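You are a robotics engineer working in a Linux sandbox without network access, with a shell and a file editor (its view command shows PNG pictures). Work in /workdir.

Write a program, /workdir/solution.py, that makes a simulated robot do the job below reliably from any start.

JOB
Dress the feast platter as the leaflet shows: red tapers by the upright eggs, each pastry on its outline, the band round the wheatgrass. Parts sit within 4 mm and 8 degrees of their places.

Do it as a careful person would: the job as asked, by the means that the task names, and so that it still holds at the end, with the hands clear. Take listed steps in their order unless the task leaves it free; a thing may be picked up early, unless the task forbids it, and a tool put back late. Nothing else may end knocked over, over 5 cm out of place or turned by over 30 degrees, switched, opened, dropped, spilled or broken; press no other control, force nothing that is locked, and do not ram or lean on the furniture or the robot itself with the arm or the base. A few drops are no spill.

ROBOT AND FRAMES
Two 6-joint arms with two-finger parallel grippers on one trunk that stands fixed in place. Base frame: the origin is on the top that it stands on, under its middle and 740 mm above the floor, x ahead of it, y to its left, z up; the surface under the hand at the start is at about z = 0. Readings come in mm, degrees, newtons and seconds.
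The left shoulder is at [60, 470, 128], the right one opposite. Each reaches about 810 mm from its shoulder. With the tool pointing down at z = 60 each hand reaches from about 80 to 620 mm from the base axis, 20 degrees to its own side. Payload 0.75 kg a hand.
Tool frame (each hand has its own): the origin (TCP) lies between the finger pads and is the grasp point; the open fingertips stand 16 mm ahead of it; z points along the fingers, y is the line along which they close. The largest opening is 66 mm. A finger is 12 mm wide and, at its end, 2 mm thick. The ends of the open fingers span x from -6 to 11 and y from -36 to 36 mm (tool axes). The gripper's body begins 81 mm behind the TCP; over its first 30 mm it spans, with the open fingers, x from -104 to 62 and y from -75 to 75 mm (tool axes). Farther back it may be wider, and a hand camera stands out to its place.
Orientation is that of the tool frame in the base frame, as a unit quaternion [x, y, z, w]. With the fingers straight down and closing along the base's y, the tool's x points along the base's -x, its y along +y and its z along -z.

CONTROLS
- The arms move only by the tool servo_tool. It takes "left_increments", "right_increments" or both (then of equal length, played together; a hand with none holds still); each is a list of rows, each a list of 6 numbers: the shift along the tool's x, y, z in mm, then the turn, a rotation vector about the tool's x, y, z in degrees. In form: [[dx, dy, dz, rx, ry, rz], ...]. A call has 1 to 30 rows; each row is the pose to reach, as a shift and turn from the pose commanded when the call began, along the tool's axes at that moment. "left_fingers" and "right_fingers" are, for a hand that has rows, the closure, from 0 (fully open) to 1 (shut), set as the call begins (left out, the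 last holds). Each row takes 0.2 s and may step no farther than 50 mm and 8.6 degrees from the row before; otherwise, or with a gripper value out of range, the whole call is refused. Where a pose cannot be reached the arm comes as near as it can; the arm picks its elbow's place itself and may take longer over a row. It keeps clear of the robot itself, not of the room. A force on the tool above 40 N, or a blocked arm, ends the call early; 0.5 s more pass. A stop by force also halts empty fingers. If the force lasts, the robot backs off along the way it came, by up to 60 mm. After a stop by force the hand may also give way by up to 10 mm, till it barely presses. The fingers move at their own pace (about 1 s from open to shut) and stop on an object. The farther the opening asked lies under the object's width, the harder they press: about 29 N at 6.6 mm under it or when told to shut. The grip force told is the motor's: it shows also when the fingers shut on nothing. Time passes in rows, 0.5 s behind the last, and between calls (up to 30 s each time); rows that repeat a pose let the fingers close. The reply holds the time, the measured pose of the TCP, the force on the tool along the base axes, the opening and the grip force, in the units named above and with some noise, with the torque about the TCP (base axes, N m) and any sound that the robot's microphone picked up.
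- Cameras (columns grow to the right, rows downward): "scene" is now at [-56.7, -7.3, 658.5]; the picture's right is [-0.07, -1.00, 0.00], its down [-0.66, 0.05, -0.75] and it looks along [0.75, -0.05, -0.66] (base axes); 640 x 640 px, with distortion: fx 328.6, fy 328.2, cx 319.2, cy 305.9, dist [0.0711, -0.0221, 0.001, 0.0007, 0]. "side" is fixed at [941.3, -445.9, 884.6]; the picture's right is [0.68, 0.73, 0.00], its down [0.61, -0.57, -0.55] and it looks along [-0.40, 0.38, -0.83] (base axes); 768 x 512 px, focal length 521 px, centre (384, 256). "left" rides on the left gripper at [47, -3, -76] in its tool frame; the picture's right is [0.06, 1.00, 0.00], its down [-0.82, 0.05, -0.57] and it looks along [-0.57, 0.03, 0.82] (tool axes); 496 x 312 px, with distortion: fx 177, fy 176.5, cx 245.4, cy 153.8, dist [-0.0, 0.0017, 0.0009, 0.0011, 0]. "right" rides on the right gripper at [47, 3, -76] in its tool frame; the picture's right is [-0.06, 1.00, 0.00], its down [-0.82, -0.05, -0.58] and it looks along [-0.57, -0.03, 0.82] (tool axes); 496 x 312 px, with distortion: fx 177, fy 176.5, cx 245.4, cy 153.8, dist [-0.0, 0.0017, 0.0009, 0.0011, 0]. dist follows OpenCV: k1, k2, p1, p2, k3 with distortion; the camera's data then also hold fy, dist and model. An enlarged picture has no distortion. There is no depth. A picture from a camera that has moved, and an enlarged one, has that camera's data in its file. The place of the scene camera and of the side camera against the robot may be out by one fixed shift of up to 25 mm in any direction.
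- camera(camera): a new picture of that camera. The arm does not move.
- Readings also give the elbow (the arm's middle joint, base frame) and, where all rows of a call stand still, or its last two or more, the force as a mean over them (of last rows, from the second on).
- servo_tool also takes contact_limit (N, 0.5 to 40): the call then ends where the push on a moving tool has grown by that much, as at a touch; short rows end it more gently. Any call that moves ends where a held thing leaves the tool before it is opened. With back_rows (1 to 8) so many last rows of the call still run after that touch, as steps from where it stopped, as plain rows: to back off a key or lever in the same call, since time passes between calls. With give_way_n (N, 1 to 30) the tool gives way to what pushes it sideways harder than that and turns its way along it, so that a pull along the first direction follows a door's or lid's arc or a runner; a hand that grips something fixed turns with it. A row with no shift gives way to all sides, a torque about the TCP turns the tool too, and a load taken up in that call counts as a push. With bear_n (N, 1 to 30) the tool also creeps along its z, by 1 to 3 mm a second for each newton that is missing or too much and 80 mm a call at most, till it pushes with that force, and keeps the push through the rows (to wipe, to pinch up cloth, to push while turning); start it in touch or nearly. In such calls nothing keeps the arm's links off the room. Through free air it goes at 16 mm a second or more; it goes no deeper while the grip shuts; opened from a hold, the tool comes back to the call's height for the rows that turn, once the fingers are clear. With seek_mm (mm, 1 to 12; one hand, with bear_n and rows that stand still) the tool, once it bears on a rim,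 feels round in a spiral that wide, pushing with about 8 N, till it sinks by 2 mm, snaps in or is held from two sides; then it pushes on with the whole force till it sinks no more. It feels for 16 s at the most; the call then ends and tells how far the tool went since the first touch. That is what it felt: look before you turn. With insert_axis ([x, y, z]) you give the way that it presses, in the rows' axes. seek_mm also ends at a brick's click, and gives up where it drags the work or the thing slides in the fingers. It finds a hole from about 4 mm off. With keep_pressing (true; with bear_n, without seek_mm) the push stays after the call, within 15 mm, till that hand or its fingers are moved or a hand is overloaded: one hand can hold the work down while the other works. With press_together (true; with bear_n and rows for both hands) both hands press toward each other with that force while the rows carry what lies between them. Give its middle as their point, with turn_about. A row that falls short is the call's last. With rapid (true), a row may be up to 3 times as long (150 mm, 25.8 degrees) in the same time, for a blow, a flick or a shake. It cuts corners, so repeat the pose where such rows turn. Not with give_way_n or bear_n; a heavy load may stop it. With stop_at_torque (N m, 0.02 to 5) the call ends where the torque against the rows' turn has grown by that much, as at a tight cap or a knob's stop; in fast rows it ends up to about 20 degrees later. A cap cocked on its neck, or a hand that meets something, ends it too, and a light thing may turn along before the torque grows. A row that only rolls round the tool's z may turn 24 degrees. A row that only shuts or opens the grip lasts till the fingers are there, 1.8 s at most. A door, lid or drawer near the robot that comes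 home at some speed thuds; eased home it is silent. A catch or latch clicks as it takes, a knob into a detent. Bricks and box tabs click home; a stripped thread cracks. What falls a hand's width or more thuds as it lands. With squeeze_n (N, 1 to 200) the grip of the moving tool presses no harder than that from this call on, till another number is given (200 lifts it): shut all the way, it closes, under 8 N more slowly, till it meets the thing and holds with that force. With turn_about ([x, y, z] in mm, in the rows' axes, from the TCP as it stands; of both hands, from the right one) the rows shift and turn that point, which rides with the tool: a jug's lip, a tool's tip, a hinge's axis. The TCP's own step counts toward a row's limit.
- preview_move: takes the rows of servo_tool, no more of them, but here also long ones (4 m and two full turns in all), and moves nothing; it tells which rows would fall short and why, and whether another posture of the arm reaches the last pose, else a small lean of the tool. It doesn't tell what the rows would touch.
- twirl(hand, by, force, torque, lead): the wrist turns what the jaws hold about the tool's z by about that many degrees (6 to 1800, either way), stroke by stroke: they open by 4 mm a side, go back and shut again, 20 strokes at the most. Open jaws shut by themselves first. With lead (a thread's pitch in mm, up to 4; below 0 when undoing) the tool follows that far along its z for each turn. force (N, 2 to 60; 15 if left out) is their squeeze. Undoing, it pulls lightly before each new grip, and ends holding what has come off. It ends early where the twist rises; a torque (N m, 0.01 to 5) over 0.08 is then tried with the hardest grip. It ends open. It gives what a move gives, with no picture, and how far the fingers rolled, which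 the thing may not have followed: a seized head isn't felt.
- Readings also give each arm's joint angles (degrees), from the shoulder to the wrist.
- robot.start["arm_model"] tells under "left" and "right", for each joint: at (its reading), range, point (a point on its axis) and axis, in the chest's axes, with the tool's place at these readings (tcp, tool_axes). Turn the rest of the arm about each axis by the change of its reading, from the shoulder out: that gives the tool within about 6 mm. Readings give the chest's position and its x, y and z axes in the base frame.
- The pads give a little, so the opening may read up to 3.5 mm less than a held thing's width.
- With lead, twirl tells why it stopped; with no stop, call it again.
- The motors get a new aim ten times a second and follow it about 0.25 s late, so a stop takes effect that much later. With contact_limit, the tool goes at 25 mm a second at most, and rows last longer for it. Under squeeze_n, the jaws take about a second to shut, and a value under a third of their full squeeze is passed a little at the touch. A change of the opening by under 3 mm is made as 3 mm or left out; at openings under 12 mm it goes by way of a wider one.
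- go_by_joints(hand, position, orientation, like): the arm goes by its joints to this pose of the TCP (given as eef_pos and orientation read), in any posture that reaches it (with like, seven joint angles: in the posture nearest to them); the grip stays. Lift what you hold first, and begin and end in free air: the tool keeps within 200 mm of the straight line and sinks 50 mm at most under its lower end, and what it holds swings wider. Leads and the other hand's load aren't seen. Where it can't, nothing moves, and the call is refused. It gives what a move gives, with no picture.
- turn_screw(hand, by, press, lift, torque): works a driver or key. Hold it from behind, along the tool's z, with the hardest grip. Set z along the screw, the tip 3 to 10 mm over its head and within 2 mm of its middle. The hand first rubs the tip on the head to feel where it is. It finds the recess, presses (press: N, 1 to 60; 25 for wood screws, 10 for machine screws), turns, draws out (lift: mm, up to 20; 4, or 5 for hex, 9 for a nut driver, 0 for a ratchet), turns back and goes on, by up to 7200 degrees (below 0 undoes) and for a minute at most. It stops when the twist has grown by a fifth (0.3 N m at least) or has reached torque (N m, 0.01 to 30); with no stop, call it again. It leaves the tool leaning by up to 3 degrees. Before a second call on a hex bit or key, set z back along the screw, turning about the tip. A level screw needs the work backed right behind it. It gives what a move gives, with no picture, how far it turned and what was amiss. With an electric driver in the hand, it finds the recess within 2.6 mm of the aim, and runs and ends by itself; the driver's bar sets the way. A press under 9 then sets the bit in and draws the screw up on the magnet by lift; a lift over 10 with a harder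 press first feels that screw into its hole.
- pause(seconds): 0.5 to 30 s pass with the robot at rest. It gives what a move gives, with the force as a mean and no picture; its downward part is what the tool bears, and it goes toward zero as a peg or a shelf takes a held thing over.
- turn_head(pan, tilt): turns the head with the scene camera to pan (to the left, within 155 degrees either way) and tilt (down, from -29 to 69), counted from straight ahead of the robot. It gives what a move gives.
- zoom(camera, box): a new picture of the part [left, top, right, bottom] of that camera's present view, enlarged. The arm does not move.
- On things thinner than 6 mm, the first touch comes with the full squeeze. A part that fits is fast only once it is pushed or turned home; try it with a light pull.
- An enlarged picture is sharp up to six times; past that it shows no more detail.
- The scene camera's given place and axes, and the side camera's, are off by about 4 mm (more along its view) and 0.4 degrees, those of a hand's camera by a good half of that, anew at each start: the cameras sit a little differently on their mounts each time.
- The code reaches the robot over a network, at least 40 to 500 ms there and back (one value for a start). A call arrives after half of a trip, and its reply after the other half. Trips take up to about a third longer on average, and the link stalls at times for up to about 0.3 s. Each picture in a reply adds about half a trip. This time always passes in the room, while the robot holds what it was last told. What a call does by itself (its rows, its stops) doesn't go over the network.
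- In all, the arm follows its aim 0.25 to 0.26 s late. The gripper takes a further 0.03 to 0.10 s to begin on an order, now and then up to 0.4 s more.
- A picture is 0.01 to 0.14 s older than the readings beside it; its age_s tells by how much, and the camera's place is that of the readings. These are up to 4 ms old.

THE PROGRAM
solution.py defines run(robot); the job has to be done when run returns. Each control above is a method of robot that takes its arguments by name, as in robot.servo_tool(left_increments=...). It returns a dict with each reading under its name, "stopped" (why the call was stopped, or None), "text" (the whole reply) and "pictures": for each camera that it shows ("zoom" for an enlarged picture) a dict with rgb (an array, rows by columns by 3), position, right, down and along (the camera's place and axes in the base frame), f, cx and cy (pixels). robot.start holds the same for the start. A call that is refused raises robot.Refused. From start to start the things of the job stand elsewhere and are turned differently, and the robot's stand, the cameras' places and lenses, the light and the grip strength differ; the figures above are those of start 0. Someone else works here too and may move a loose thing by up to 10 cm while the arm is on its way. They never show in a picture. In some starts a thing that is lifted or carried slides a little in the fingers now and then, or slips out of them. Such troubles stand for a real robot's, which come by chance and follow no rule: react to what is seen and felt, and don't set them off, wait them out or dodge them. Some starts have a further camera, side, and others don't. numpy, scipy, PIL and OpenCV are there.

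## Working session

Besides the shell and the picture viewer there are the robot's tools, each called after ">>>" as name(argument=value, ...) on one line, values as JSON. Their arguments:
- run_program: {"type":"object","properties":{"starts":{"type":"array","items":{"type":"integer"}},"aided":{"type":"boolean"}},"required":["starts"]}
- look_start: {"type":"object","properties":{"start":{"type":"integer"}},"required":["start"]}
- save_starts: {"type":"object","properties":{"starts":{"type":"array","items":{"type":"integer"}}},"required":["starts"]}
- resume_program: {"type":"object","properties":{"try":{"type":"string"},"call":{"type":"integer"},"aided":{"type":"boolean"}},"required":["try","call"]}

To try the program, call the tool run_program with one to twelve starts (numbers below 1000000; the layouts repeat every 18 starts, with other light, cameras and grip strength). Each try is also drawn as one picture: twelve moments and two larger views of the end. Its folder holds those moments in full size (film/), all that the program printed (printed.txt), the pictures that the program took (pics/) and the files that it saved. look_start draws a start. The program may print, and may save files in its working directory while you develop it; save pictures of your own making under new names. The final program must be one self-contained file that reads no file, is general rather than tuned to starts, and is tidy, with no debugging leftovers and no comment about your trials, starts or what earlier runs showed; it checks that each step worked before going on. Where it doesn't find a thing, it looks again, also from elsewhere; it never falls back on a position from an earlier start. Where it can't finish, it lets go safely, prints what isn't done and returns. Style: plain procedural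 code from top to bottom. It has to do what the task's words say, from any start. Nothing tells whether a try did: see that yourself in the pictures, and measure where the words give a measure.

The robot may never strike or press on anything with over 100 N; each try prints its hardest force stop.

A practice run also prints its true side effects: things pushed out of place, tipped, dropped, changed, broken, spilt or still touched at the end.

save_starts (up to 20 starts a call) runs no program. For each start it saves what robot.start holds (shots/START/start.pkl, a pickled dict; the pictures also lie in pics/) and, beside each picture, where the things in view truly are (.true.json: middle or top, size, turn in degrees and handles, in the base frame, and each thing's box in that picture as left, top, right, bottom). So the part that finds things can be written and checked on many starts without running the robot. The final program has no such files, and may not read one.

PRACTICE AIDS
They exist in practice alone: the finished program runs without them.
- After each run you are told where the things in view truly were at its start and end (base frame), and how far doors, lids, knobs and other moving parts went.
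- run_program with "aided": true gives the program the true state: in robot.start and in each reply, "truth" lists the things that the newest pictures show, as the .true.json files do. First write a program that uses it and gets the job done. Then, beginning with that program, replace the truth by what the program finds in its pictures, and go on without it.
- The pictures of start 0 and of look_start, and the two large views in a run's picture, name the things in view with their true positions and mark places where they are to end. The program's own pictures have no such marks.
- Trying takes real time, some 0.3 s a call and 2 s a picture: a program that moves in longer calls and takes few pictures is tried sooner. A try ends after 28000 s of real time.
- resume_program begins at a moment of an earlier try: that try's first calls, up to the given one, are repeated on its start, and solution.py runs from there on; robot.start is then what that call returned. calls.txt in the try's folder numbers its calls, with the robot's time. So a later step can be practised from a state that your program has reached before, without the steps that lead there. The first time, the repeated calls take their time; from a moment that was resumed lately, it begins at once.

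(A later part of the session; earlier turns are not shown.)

```bash
cd /workdir && cat src/p6_plan.py
```

```text
# ---------------------------------------------------------------- choosing grips

def grip(point, yaw=0.0, pitch=0.0, roll=0.0):
    """A tool pose in a thing's own frame, with the pads about the point."""
    return frame(point) @ turn("z", yaw) @ turn("x", roll) @ turn("y", 180 + pitch) @ frame(-PAD)


def low_grips(place, yaws, tips, roll=0, cost=0.0, opening=44):
    """Grips on a flat thing, with their costs, that keep the fingertips so high above its base."""
    grips = []
    for yaw, pitch, roll in itertools.product(yaws, range(-60, 61, 5), range(-roll, roll + 1, 5)):
        dip = np.abs([np.cos(np.radians(pitch)), *np.sin(np.radians([pitch, roll]))]) @ [4, 6, opening / 2]
        grips.append((grip((*place, tips + dip), yaw, pitch, roll), cost + (roll / 9) ** 2))
    return grips


def skewed_grips(skews, roll):
    """Grips on a shekerbura that are not square to its straight side."""
    return [one for skew in skews for one in low_grips((2.8 - skew ** 2 / 310, skew * abs(skew) / 515), (skew - 90, skew + 90),
                                                       4, roll, 2 + (skew / 22) ** 2, 44 + abs(skew) / 4)]


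def handling(grips, symmetry, squeeze=3, heights=(35, 9, 1.5)):
    """Grips with their costs, the turns that leave the thing looking the same, and the squeeze in newtons.

    The heights over its place are those at which it is carried, lined up and let go.
    """
    return dict(grips=np.array([pose for pose, _ in grips]), costs=np.array([cost for _, cost in grips], float),
                spins=turn("z", np.arange(0, 360, symmetry)), squeeze=squeeze, rise=heights[0], stops=heights[1:])


TAPER_HANDLING = handling([(grip((0, 0, z), 0, pitch), z / 60 - 0.7) for z in (42, 56, 70)
                           for pitch in range(-100, 101, 10)], 15, 9, (58, 22, 4))
HANDLING = {
    "pot": handling([(grip((0, 0, 24), 0, pitch), 0) for pitch in range(-100, 101, 5)], 15, 9, (88, 12, 3.5)),
    "band": handling(low_grips((0, 0), [0], 3.8)[2:-2], 15, 3, (80, 69, 2.5)),
    "red taper": TAPER_HANDLING,
    "yellow taper": TAPER_HANDLING,
    "egg": handling([(grip((0, 0, 25.5), 0, pitch, roll), abs(roll) / 40) for roll in (0, -25, 25, -50, 50)
                     for pitch in range(-160, 161, 20 if roll else 5)], 15, 7, (45, 16, 3)),
    "pakhlava": handling(low_grips((0, 0), (-31, 31), 4.2, 20) + low_grips((0, 0), (-31, 31), 8.5, 10, 1)
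                         + low_grips((0, 0), (-45, 45), 4.2, 15, 3), 180),
    "shekerbura": handling(low_grips((2.8, 0), (-90, 90), 4, 20) + low_grips((2.8, 0), (-90, 90), 8.5, 0, 1)
                           + skewed_grips((-30, -15, 15, 30), 10), 360),
    "upturned shekerbura": handling(low_grips((2.8, 0), (-90, 90), 11, 10), 360, heights=(35, 2)),
    **dict.fromkeys(list(FALLEN)[:2], handling(low_grips((0, 0), (0, 180), 23.5, 5), 360, heights=(35, 2))),
}
PINCHES = {"pakhlava": handling(low_grips((0, 0), (-59, 59), 4, 20, 0, 58)
                                + low_grips((0, 0), (-71, 71), 4, 20, 1, 64), 180),
           "shekerbura": handling(skewed_grips((-60, -45, 45, 60), 15), 360)}


def awkwardness(hand, kind, tools, floor):
    """A cost for each tool pose, from its lean and from how near the joints come to their limits."""
    lean = angle_between(tools[..., :3, 2], [0, 0, -1])
    half = KINDS[kind]["width"] / 2
    corners = np.vstack([box((-2, 9), (-half, half), [16]), *BODY[:3]])
    possible = lean < (76 if kind in FALLEN else 63)
    possible[possible] = (tools[possible][:, 2, :3] @ corners.T).min(1) + tools[possible][:, 2, 3] > floor - 3
    q = np.array([joints_for(hand, shift(z=z) @ tools[possible]) for z in (0, HANDLING[kind]["rise"])])
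    margin = joint_margin(hand, q).min(0)
    strain = (lean[possible] / 35) ** 2 + 1.5 * ramp(margin, 10, 0) ** 2 + ramp(q[0, :, 2], 55, 26) ** 2
    cost = np.full(lean.shape, np.inf)
    cost[possible] = np.where(margin > 0, strain, np.inf)
    return cost


def crowding(hand, kind, pose, tool_pose, balls, slack=0.0):
    """A cost for how tight it is round the fingers and how much they hide, and the opening that suits best."""
    own = placed_balls(kind, pose) - [0, 0, 0, slack]
    close = np.vstack([near(balls, apply(tool_pose, [PAD, [0, 0, -140]]), 135), own])
    swept = np.vstack([close - [0, 0, z, 0] for z in (0, 9, 20, 35)])
    cost, best = np.inf, 66.0
    for opening in np.unique(np.minimum(KINDS[kind]["width"] + np.array([8, 13, 19, 30]), 66)):
        room, height = hand_room(tool_pose, opening, swept)
        if room > 0.5 and height + 2 * slack > 0.5:
            tightness = 5 * ramp(room, 6, 0.5) ** 2 + 4 * ramp(height + slack, 4, 0.5) ** 2
            cost, best = min((cost, best), (tightness, opening))
    if arm_room(hand, joints_for(hand, tool_pose), balls) < 3:
        return np.inf, best
    covered = behind(WORLD["scene"][:3, 3], own[:, :3], gripper_bodies(tool_pose, KINDS[kind]["width"]))
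    return cost + (3 if kind == "pot" else 0.8) * covered.mean() ** 2, best


def best_grip(hand, kind, pose, balls, way):
    """The cost, tool pose and opening of the best of these grips on a thing that is at this pose."""
    tools = pose @ way["spins"] @ way["grips"][:, None]
    cost = awkwardness(hand, kind, tools, ground(pose[:3, 3], -20)) + way["costs"][:, None]
    best = (np.inf, None, None)
    for k in np.argsort(cost, axis=None)[:80]:
        if cost.flat[k] + 0.3 < best[0]:
            penalty, opening = crowding(hand, kind, pose, tools.reshape(-1, 4, 4)[k], balls)
            best = min(best, (cost.flat[k] + penalty, tools.reshape(-1, 4, 4)[k], opening), key=lambda one: one[0])
    return best


def ease(hand, kind, pose, balls):
    return best_grip(hand, kind, pose, balls, HANDLING[kind])[0]


def free_spots(hand, kind, balls):
    """Resting poses on clear flat ground in easy reach, where a thing can be put down and taken anew."""
    x, y = np.meshgrid(np.arange(255, table_edge() - 100, 15), SIDE[hand] * np.arange(-505, -170, 15))
    spots = np.c_[x.ravel(), y.ravel(), np.zeros(x.size)]
    under = ground(spots[:, None] + circle(KINDS[kind]["radius"] + 8, 0, 16))
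    spots = spots[(np.ptp(under, axis=1) == 0) & (under[:, 0] != FLOOR)]
    room = np.array([np.min(norm(balls[:, :2] - spot[:2], axis=1) - balls[:, 3]) for spot in spots])
    room -= KINDS[kind]["radius"]
    poses = []
    for distance in (400, 520):
        merit = np.minimum(room, 45) - 0.2 * np.abs(norm((spots - SHOULDER[hand])[:, :2], axis=1) - distance)
        merit -= 10 * (spots[:, 0] < 380) + 99 * (room <= 0)
        if room[np.argmax(merit)] > 0:
            poses += [resting(kind, frame(spots[np.argmax(merit)] - middle_of(kind, way) * [1, 1, 0]) @ way)
                      for way in attitudes(kind, kind != "band")]
    return poses


def tumbles(kind, spots):
    """Poses over the spots from which a fallen pastry drops onto its base."""
    poses = [pose for spot in spots for pose in spun(kind, spot, KINDS[kind]["tumbles"], spot[:3, :3], "x")]
    return [shift(z=gap - height_over_ground(kind, pose)) @ pose for pose in poses
            for gap in (0, 8)[:len(KINDS[kind]["tumbles"])]]


def whim(shape):
    """Random costs that grow while nothing works, so that other ways get tried."""
    return np.random.default_rng(int(10 * WORLD["doubt"])).random(shape) * max(0, WORLD["doubt"] - 1)


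def plan_move(hand, thing, goals):
    """The first move of the easiest way to one of the goals, by way of up to two free spots.

    Gives the tool's pose and opening for taking the thing, unless it is held, and for putting it down.
    """
    kind, held, balls = thing["kind"], ARM[hand]["held"] is thing, obstacles(thing)
    grips, extra = HANDLING[kind]["grips"], HANDLING[kind]["costs"]
    if held:
        grips, extra = np.concatenate([grips, [inv(thing["in_hand"])]]), np.r_[extra, 0]
    poses = [thing["pose"], *goals, *free_spots(hand, kind, balls)]
    holds = HANDLING[kind]["spins"] @ grips[:, None]
    cost = np.array([awkwardness(hand, kind, pose @ holds, ground(pose[:3, 3], -20)) for pose in poses])
    for k in range(1 + held * len(goals)):
        cost[k] += np.abs(joints_for(hand, poses[k] @ holds) - ARM[hand]["q"]).max(-1) / 200
    cost += whim(cost.shape[:2] + (1,))
    openings = {}
    if held:
        cost[0] = np.inf
        cost[0, -1, 0], openings[0, len(grips) - 1, 0] = 0, None
    arrived = np.where([0 < k <= len(goals) for k in range(len(poses))], 0, np.inf)
    least, detour = cost.min(2), 5 if held else 3
    for _ in range(1500):
        to_go = [arrived]
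        for _ in range(2):
            onward = np.min(least + to_go[-1][:, None], 0) + extra
            to_go.append(np.r_[np.inf, np.minimum(arrived, np.min(least + onward, 1) + detour)[1:]])
        chain, state = [], 0
        while arrived[state] > 0:
            total = least[state] + extra + least + to_go.pop()[:, None]
            after, g = np.unravel_index(np.argmin(total), total.shape)
            if total[after, g] == np.inf:
                return None
            chain += [(s, g, np.argmin(cost[s, g])) for s in (state, after)]
            state = after
        unchecked = [step for step in chain if step not in openings]
        if not unchecked:
            take, put = (poses[s] @ holds[g, m] for s, g, m in chain[:2])
            return dict(take=take, put=put, goal=poses[chain[1][0]], final=len(chain) == 2,
                        opening=openings[chain[0]], release=openings[chain[1]],
                        cost=[(round(cost[c], 1), extra[c[1]]) for c in chain])
        for s, g, m in unchecked:
            penalty, openings[s, g, m] = crowding(hand, kind, poses[s], poses[s] @ holds[g, m], balls,
                                                  1.5 * (held and g == len(grips) - 1))
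            cost[s, g, m] += penalty
            least[s, g] = cost[s, g].min()
    return None


def plan_pinch(hand, thing):
    """A skewed squeeze that turns a pastry which cannot be lifted as it lies, if there is one."""
    kind, pose = thing["kind"], thing["pose"]
    if kind not in PINCHES or ARM[hand]["held"] is thing or pose[0, 3] > table_edge() - 10:
        return None
    way = dict(PINCHES[kind], costs=PINCHES[kind]["costs"] + whim(len(PINCHES[kind]["costs"])))
    cost, tool_pose, opening = best_grip(hand, kind, pose, obstacles(thing), way)
    return dict(take=tool_pose, opening=opening) if cost < np.inf else None


# ---------------------------------------------------------------- the leaflet's design

STEPS = (("pot",), ("band",), ("red taper", "yellow taper"), ("egg",), ("pakhlava",), ("shekerbura",))
PATIENCE = 8
SLOTS = {kind: [turn("z", angle) @ shift(radius, 0, height) for angle in angles] for kind, radius, height, angles in (
    ("pot", 0, 0, [0]), ("band", 0, SEATS["band", "pot"][0], [0]), ("red taper", 65, 0, range(60, 360, 120)),
    ("yellow taper", 65, 0, range(0, 360, 120)), ("egg", 122, SEATS["egg", "ring"][0], range(60, 360, 120)),
    ("pakhlava", 122, 0, range(30, 360, 60)), ("shekerbura", 122, 0, range(0, 360, 120)))}


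def twin(kind, goal, pose):
    """Of the poses that look the same as the goal, the one nearest to the pose."""
    between = (inv(goal) @ pose)[:2, :2]
    yaw = np.degrees(np.arctan2(between[1, 0] - between[0, 1], between[0, 0] + between[1, 1]))
    return goal @ turn("z", yaw - (wrap(yaw, 360 / len(HANDLING[kind]["spins"])) if kind in PASTRIES else 0))


def misplacement(kind, pose, goal):
    """How many mm and degrees a thing is from the goal."""
    goal = twin(kind, goal, pose)
    return norm(middle_of(kind, pose) - middle_of(kind, goal)), norm(to_row(inv(goal) @ pose)[3:])


def fills(thing, slot):
    distance, angle = misplacement(thing["kind"], thing["pose"], WORLD["platter"] @ slot)
    return distance < (3 if thing["kind"] in PASTRIES else 4) and angle < 6


def in_place(thing):
    return any(fills(thing, slot) for slot in SLOTS.get(thing["kind"], ()))


def open_slots(kinds):
    return [(kind, slot) for kind in kinds for slot in SLOTS.get(kind, ())
            if not any(thing["kind"] == kind and fills(thing, slot) for thing in WORLD["things"])]


def next_step():
    """The kinds of the first step that is neither done nor given up."""
    return next((kinds for kinds in STEPS if open_slots(kinds) and kinds not in WORLD["abandoned"]), ())
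```

```bash
cd /workdir && cat src/p7_act.py
```

```text
# ---------------------------------------------------------------- taking and putting down

def holding(hand):
    return ARM[hand]["gap"] > 0.45 * KINDS[ARM[hand]["held"]["kind"]]["width"]


def glide(robot, goals, pace=10):
    """Move one or both hands in a straight line."""
    stopped = drive(robot, {hand: line(hand, tool(hand), goal, pace) for hand, goal in goals.items()})
    if stopped:
        raise Trouble(f"a move was stopped: {stopped}")


def planned(hand, thing, slots):
    """The next move with the thing: towards one of the slots or, with none given, to a free spot."""
    kind = thing["kind"]
    goals = [WORLD["platter"] @ slot for slot in slots] or free_spots(hand, kind, obstacles(thing))
    move = plan_move(hand, thing, tumbles(kind, goals) if kind in FALLEN else goals) or plan_pinch(hand, thing)
    if move is None:
        raise Trouble(f"no way was found to move the {kind}")
    return move


def check_held(robot, hand, measure=True):
    """Whether the thing is held as it was; trouble where it is gone."""
    if not holding(hand):
        raise Trouble(f"the {ARM[hand]['held']['kind']} is not in the hand")
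    return not has_slid(robot, hand, measure)


def descend(robot, hand, pose, rise):
    """Bring the empty hand down to the pose from that far above it."""
    for height, tolerance in ((max(22, rise - 55), 1.5), (0, 1.0)):
        glide(robot, {hand: shift(z=height) @ pose})
        if norm(settle(robot, hand, shift(z=height) @ pose, PAD, tolerance, 1.3 * tolerance)) > 4.5:
            raise Trouble(f"the {hand} hand did not get to its place")


def pinch(robot, hand, thing, move):
    """Turn a pastry by a squeeze and draw it back from the table's edge; the next look tells where it is then."""
    descend(robot, hand, move["take"], 35)
    forget(thing)
    fingers(robot, {hand: 0}, 3, rows=10)
    back = line(hand, tool(hand), shift(x=-12) @ move["take"], 4)
    if all(room_at(hand, q, move["opening"], obstacles()) > 1 for q in back):
        drive(robot, {hand: back}, free=False)
    fingers(robot, {hand: move["opening"]}, rows=7)
    glide(robot, {hand: within_reach(hand, shift(z=35) @ tool(hand))})


def take(robot, hand, thing, move):
    """Grip the thing from above it and lift it."""
    kind, way = thing["kind"], HANDLING[thing["kind"]]
    descend(robot, hand, move["take"], way["rise"])
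    fingers(robot, {hand: 0}, way["squeeze"], rows=8)
    off_centre = apply(inv(tool(hand)) @ move["take"], PAD)[1]
    thing["in_hand"], ARM[hand]["held"] = shift(y=-off_centre) @ inv(tool(hand)) @ thing["pose"], thing
    if not holding(hand):
        raise Trouble(f"the fingers missed the {kind}")
    glide(robot, {hand: shift(z=way["rise"]) @ move["take"]}, 8)
    check_held(robot, hand)


def lower(robot, hand, goal, height, expected):
    """Bring the held thing to a height over the goal; returns whether it got there unmoved in the fingers."""
    thing = ARM[hand]["held"]
    sideways, tries = (1.3, 6) if height > 5 else (2.0, 3)
    target = shift(z=height) @ twin(thing["kind"], goal, thing["pose"]) @ inv(thing["in_hand"])
    change = to_row(inv(shift(z=height) @ expected) @ target)
    if norm(change[:3]) > 9 or norm(change[3:]) > 9 or joint_margin(hand, joints_for(hand, target)) < -4:
        return False
    glide(robot, {hand: target}, 7)
    off = settle(robot, hand, target, thing["in_hand"][:3, 3], 0.6 * sideways, 1.6, tries)
    return check_held(robot, hand, False) and norm(off[:2]) < sideways and -3 < off[2] < (4.5 if height < 5 else 3)


def put(robot, hand, slots):
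    """Put the held thing in one of the slots, or on a free spot from where it can be taken better."""
    thing = ARM[hand]["held"]
    way = HANDLING[thing["kind"]]
    for _ in range(4):
        move, before = planned(hand, thing, slots), WORLD["platter"]
        travel(robot, hand, shift(z=way["rise"]) @ move["put"])
        find_platter(robot)
        goal = WORLD["platter"] @ inv(before) @ move["goal"] if on_platter(move["goal"]) else move["goal"]
        check_held(robot, hand)
        if all(lower(robot, hand, goal, height, move["put"]) for height in way["stops"]):
            break
    else:
        raise Trouble(f"the {thing['kind']} could not be lined up")
    fingers(robot, {hand: max(move["release"], ARM[hand]["gap"] + 6)})
    thing["pose"], ARM[hand]["held"] = resting(thing["kind"], thing["pose"]), None
    if thing["kind"] in FALLEN:
        forget(thing)
        glide(robot, {hand: within_reach(hand, tool(hand) @ shift(z=-35))}, 5)
    glide(robot, {hand: within_reach(hand, shift(z=way["rise"]) @ tool(hand))})


# ---------------------------------------------------------------- turning the platter

RIM_OPENING, RIM_BACK = 16, shift(z=-28)
RIM_WAYS = list(itertools.product(range(0, 360, 8), (28, 14, 0), (-90, 90)))
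RIM_GRIPS = np.array([turn("z", angle) @ shift(165.3, 0, 8) @ turn("y", lean) @ grip((0, 0, 0), yaw)
                      for angle, lean, yaw in RIM_WAYS])


def rim_holds(hand, poses):
    """Where this hand can pinch the rim and follow it through the platter's poses: cost, bearing and grip."""
    things = [thing for thing in scenery() if thing["kind"] != "platter"]
    scenes = [np.vstack([placed_balls(thing["kind"], pose @ inv(poses[0]) @ thing["pose"] if on_platter(thing["pose"])
                                      else thing["pose"]) for thing in things]) for pose in poses]
    q = joints_for(hand, poses[:, None] @ RIM_GRIPS)
    margin = np.minimum(joint_margin(hand, q), joint_margin(hand, joints_for(hand, poses[:, None] @ RIM_GRIPS @ RIM_BACK)))
    holds = []
    for k in np.nonzero((margin.min(0) > 1) & (np.abs(np.diff(q, axis=0)).max((0, 2)) < 40))[0]:
        room, height = np.min([hand_room(pose @ RIM_GRIPS[k], RIM_OPENING, balls) for pose, balls in zip(poses, scenes)], 0)
        if room > 4 and height > 2 and min(arm_room(hand, *step) for step in zip(q[:, k], scenes)) > 8:
            cost = ramp(room, 12, 4) + ramp(margin[:, k].min(), 10, 0) + (28 - RIM_WAYS[k][1]) / 40
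            holds.append((cost, RIM_WAYS[k][0], RIM_GRIPS[k]))
    return holds


def turned(angle, shares):
    """The platter's poses as it is turned and, where the way is free, eased back towards its own spot."""
    way = WORLD["home"][:3, 3] - WORLD["platter"][:3, 3]
    way *= min(1, 30 / max(norm(way), 1))
    for thing in WORLD["things"]:
        balls = placed_balls(thing["kind"], thing["pose"])
        if not on_platter(thing["pose"]) and np.min(
                norm((balls[:, :3] - WORLD["platter"][:3, 3] - way)[:, :2], axis=1) - balls[:, 3]) < 172:
            way *= 0
    return frame(np.outer(shares, way)) @ WORLD["platter"] @ turn("z", angle * shares)


def plan_stroke(angle):
    """The first of as few equal strokes as will turn the platter by the angle, and each hand's grip for it."""
    for count in range(1 + int(abs(angle) // 95), 12):
        poses = turned(angle / count, np.linspace(0, 1, 9))
        pairs = [(left[0] + right[0] + ramp((right[1] - left[1]) % 360, 140, 95), left[2], right[2])
                 for left, right in itertools.product(*[rim_holds(hand, poses) for hand in HANDS])
                 if 95 < (right[1] - left[1]) % 360 < 220]
        if pairs:
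            return angle / count, dict(zip(HANDS, min(pairs, key=lambda pair: pair[0])[1:]))
    raise Trouble("the platter's rim cannot be held")


def stroke(robot, angle, grips):
    """Pinch the rim with both hands, turn the platter about its middle and let go."""
    before = WORLD["platter"]
    for hand in HANDS if angle > 0 else HANDS[::-1]:
        travel(robot, hand, before @ grips[hand] @ RIM_BACK, RIM_OPENING)
    find_platter(robot)
    start = WORLD["platter"]
    if norm(to_row(inv(before) @ start)) > 4:
        return 0.0
    glide(robot, {hand: start @ grips[hand] for hand in HANDS}, 7)
    if max(norm(settle(robot, hand, start @ grips[hand], PAD, 1.2, 1.5)) for hand in HANDS) > 5:
        raise Trouble("a hand did not get to the platter's rim")
    fingers(robot, dict.fromkeys(HANDS, 0), 15)
    if not all(3 < ARM[hand]["gap"] < 11 for hand in HANDS):
        raise Trouble("a hand missed the platter's rim")
    shares = np.linspace(0, 1, 5 + int(abs(angle) / 3))[1:]
    poses = turned(angle, shares - 0.12 * np.sin(2 * np.pi * shares))
    stopped = drive(robot, {hand: list(joints_for(hand, poses @ grips[hand])) for hand in HANDS}, free=False)
    now, then = (np.array([apply(hold(hand), PAD) for hand in HANDS]) for hold in (tool, grips.get))
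    pose = turn("z", heading(now[1] - now[0]) - heading(then[1] - then[0]))
    move_platter(shift(*(now.mean(0) - apply(pose, then.mean(0)))[:2], FLOOR) @ pose)
    fingers(robot, dict.fromkeys(HANDS, RIM_OPENING))
    glide(robot, {hand: tool(hand) @ RIM_BACK for hand in HANDS})
    find_platter(robot)
    gained = wrap(heading(WORLD["platter"][:3, 0]) - heading(start[:3, 0]))
    if stopped and gained / angle < 0.3:
        raise Trouble(f"turning the platter was stopped: {stopped}")
    return gained


def turn_platter(robot, angle):
    for _ in range(7):
        if abs(angle) < 6:
            return
        angle -= stroke(robot, *plan_stroke(angle))
    raise Trouble("the platter did not turn")


# ---------------------------------------------------------------- the job

EASY = 2.6


def slot_costs(hand, slots, angle):
    """How awkward each slot would be with the platter turned by the angle."""
    now = WORLD["platter"]
    move_platter(now @ turn("z", angle))
    balls = obstacles(*[thing for thing in WORLD["things"] if on_platter(thing["pose"]) and not in_place(thing)])
    costs = np.array([ease(hand, kind, WORLD["platter"] @ slot, balls) for kind, slot in slots])
    move_platter(now)
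    return costs


def best_turn(hand, slots):
    """The turn that brings the most slots within easy reach for the fewest strokes."""
    def merit(angle):
        costs = slot_costs(hand, slots, angle)
        handy = costs[costs < EASY]
        return np.sum(EASY + 2 - handy) / (1 + abs(angle) / 120) - min(costs.min(), 99) / 100
    return max((angle for angle in range(-170, 181, 10) if abs(angle) > 15), key=merit)


def clear_platter(robot, thing):
    """Take a thing that lies astray on the platter to its place or off the platter, turning it within reach."""
    kind, hand = thing["kind"], KINDS[thing["kind"]]["hand"]
    lying = [(kind, inv(WORLD["platter"]) @ thing["pose"])]
    if not bring_round(robot, hand, lying, 3):
        slots = open_slots([kind] if kind in next_step() else [])
        transfer(robot, hand, thing, [slot for (_, slot), cost in zip(slots, slot_costs(hand, slots, 0)) if cost < EASY])


def bring_round(robot, hand, slots, allowance=0):
    """Turn the platter if none of the slots is handy and one can be made so; returns whether it was turned."""
    now = slot_costs(hand, slots, 0).min()
    angle = best_turn(hand, slots) if now > EASY + allowance else 0
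    if angle and slot_costs(hand, slots, angle).min() < now - 0.5:
        turn_platter(robot, angle)
        return True
    return False


def transfer(robot, hand, thing, slots):
    """Look at the thing from close by and, unless it proves to be in place, make the next move with it."""
    above = shift(z=HANDLING[thing["kind"]]["rise"])
    move = planned(hand, thing, slots)
    travel(robot, hand, above @ move["take"], move["opening"])
    inspect(robot, hand, thing)
    if in_place(thing):
        return
    move, thing["seated"] = planned(hand, thing, slots), False
    travel(robot, hand, above @ move["take"], move["opening"])
    if "put" in move:
        take(robot, hand, thing, move)
        put(robot, hand, slots)
    else:
        pinch(robot, hand, thing, move)


def choices_of(kinds):
    """The things that could fill an open slot, each with either hand, easiest first."""
    things = [thing for thing in WORLD["things"] if sort_of(thing["kind"]) in kinds and not in_place(thing)]
    choices = [(min(ease(hand, thing["kind"], thing["pose"], obstacles(thing)), 12) + 3 * thing.get("tries", 0)
                + 20 * (hand != KINDS[kinds[0]]["hand"]) + 30 * (thing["pose"][1, 3] * SIDE[hand] > 120)
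                + 4 * (thing["kind"] in FALLEN), hand, thing)
               for thing in things if open_slots([sort_of(thing["kind"])]) for hand in HANDS]
    return [choice[1:] for choice in sorted(choices, key=lambda choice: choice[0])]


def advance(robot, kinds):
    """Put one more thing of these kinds in its place, or turn the platter so that one can be."""
    astray = [thing for thing in WORLD["things"] if on_platter(thing["pose"]) and not in_place(thing)]
    if astray and WORLD["doubt"] < 4:
        clear_platter(robot, astray[0])
        return
    wanted = open_slots(kinds)[0][0]
    if not choices_of(kinds) and WORLD["doubt"] > 1.5:
        WORLD["mirages"] = [mirage for mirage in WORLD["mirages"] if sort_of(mirage[0]) != wanted]
        look_around(robot, wanted)
    choices = choices_of(kinds)
    if not choices:
        raise Trouble(f"the {wanted} was not found")
    hand, thing = choices[0]
    things = [other for its_hand, other in choices if its_hand == hand and other.get("tries", 0) <= thing.get("tries", 0)]
    slots = [] if thing["kind"] in FALLEN else open_slots({other["kind"] for other in things})
    if slots:
        if bring_round(robot, hand, slots):
            return
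        costs = slot_costs(hand, slots, 0)
        kind = slots[np.argmin(costs)][0]
        thing = next(other for other in things if other["kind"] == kind)
        slots = [slot for (its, slot), cost in zip(slots, costs) if its == kind and cost <= max(EASY, costs.min())]
    thing["tries"] = thing.get("tries", 0) + 1
    if thing["tries"] > 3:
        distrust(thing)
    transfer(robot, hand, thing, slots)
    thing["tries"] = 0


def park(robot):
    for hand in HANDS:
        if norm(tool(hand)[:3, 3] - PARK[hand][:3, 3]) > 40:
            travel(robot, hand, PARK[hand])


def attempt(robot, action, *arguments):
    """Do something that may fail; returns whether it worked."""
    try:
        action(robot, *arguments)
        return True
    except (Trouble, robot.Refused) as trouble:
        print(f"Trouble: {trouble}")
        return False


def drop_low(robot, hand):
    """Let the held thing go from as low as it can be brought just here."""
    thing = ARM[hand]["held"]
    load, balls, pose = placed_balls(thing["kind"], thing["in_hand"]), obstacles(), tool(hand)
    while room_at(hand, joints_for(hand, shift(z=-2) @ pose), ARM[hand]["gap"], balls, load) > 1 and pose[2, 3] > 0:
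        pose = shift(z=-2) @ pose
    glide(robot, {hand: pose})


def withdraw(robot, hand):
    """Open the hand and take it away, straight up where no clear way is found."""
    if norm(tool(hand)[:3, 3] - PARK[hand][:3, 3]) > 40:
        fingers(robot, {hand: min(66, ARM[hand]["gap"] + 10)})
        if not travel(robot, hand, PARK[hand], must=False):
            glide(robot, {hand: lifted(hand, tool(hand), 230)})
            travel(robot, hand, PARK[hand])
    anchor(robot, hand)


def let_go(robot):
    """After trouble: set down what is held, open the hands and take them away."""
    for hand in HANDS:
        if ARM[hand]["held"] is not None:
            fingers(robot, {hand: 0})
            if holding(hand):
                attempt(robot, put, hand, [])
        if ARM[hand]["held"] is not None:
            if holding(hand):
                attempt(robot, drop_low, hand)
            forget(ARM[hand]["held"])
            ARM[hand]["held"] = None
        attempt(robot, withdraw, hand)


def prepare(robot):
    park(robot)
    for hand in HANDS:
        anchor(robot, hand)
    if "home" not in WORLD:
        level_world(robot)
        WORLD["home"] = WORLD["platter"]
    find_furniture(robot)
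    for hand in HANDS:
        survey(robot, True)
        calibrate(robot, hand)


def off_home():
    return wrap(heading(WORLD["home"][:3, 0]) - heading(WORLD["platter"][:3, 0]))


def work(robot):
    """Look how things stand and do what comes next."""
    park(robot)
    survey(robot, WORLD["doubt"] >= 1)
    WORLD["step"] = next_step()
    if WORLD["step"]:
        advance(robot, WORLD["step"])
    elif abs(off_home()) > 6:
        turn_platter(robot, off_home())
    else:
        WORLD["finished"] = True


def run(robot):
    take_stock(robot)
    if not any(attempt(robot, prepare) for _ in range(3)):
        let_go(robot)
        print("Not done: nothing was put on the platter.")
        return
    fewest = len(open_slots(LOOSE))
    for _ in range(90):
        worked = attempt(robot, work)
        if not worked:
            let_go(robot)
        WORLD["doubt"] = 0 if len(open_slots(LOOSE)) < fewest else WORLD["doubt"] + (0.3 if worked else 1)
        fewest = min(fewest, len(open_slots(LOOSE)))
        if WORLD["finished"] or (WORLD["doubt"] > PATIENCE and not WORLD["step"]):
            break
        if WORLD["doubt"] > PATIENCE:
            WORLD.update(abandoned=WORLD["abandoned"] + [WORLD["step"]], doubt=0)
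    attempt(robot, park)
    undone = [f"one {kind} is not in its place" for kind, _ in open_slots(LOOSE)]
    undone += ["the platter is not turned back"] * int(abs(off_home()) > 10)
    print("Not done: " + "; ".join(undone) + "." if undone else "The platter is dressed.")
```

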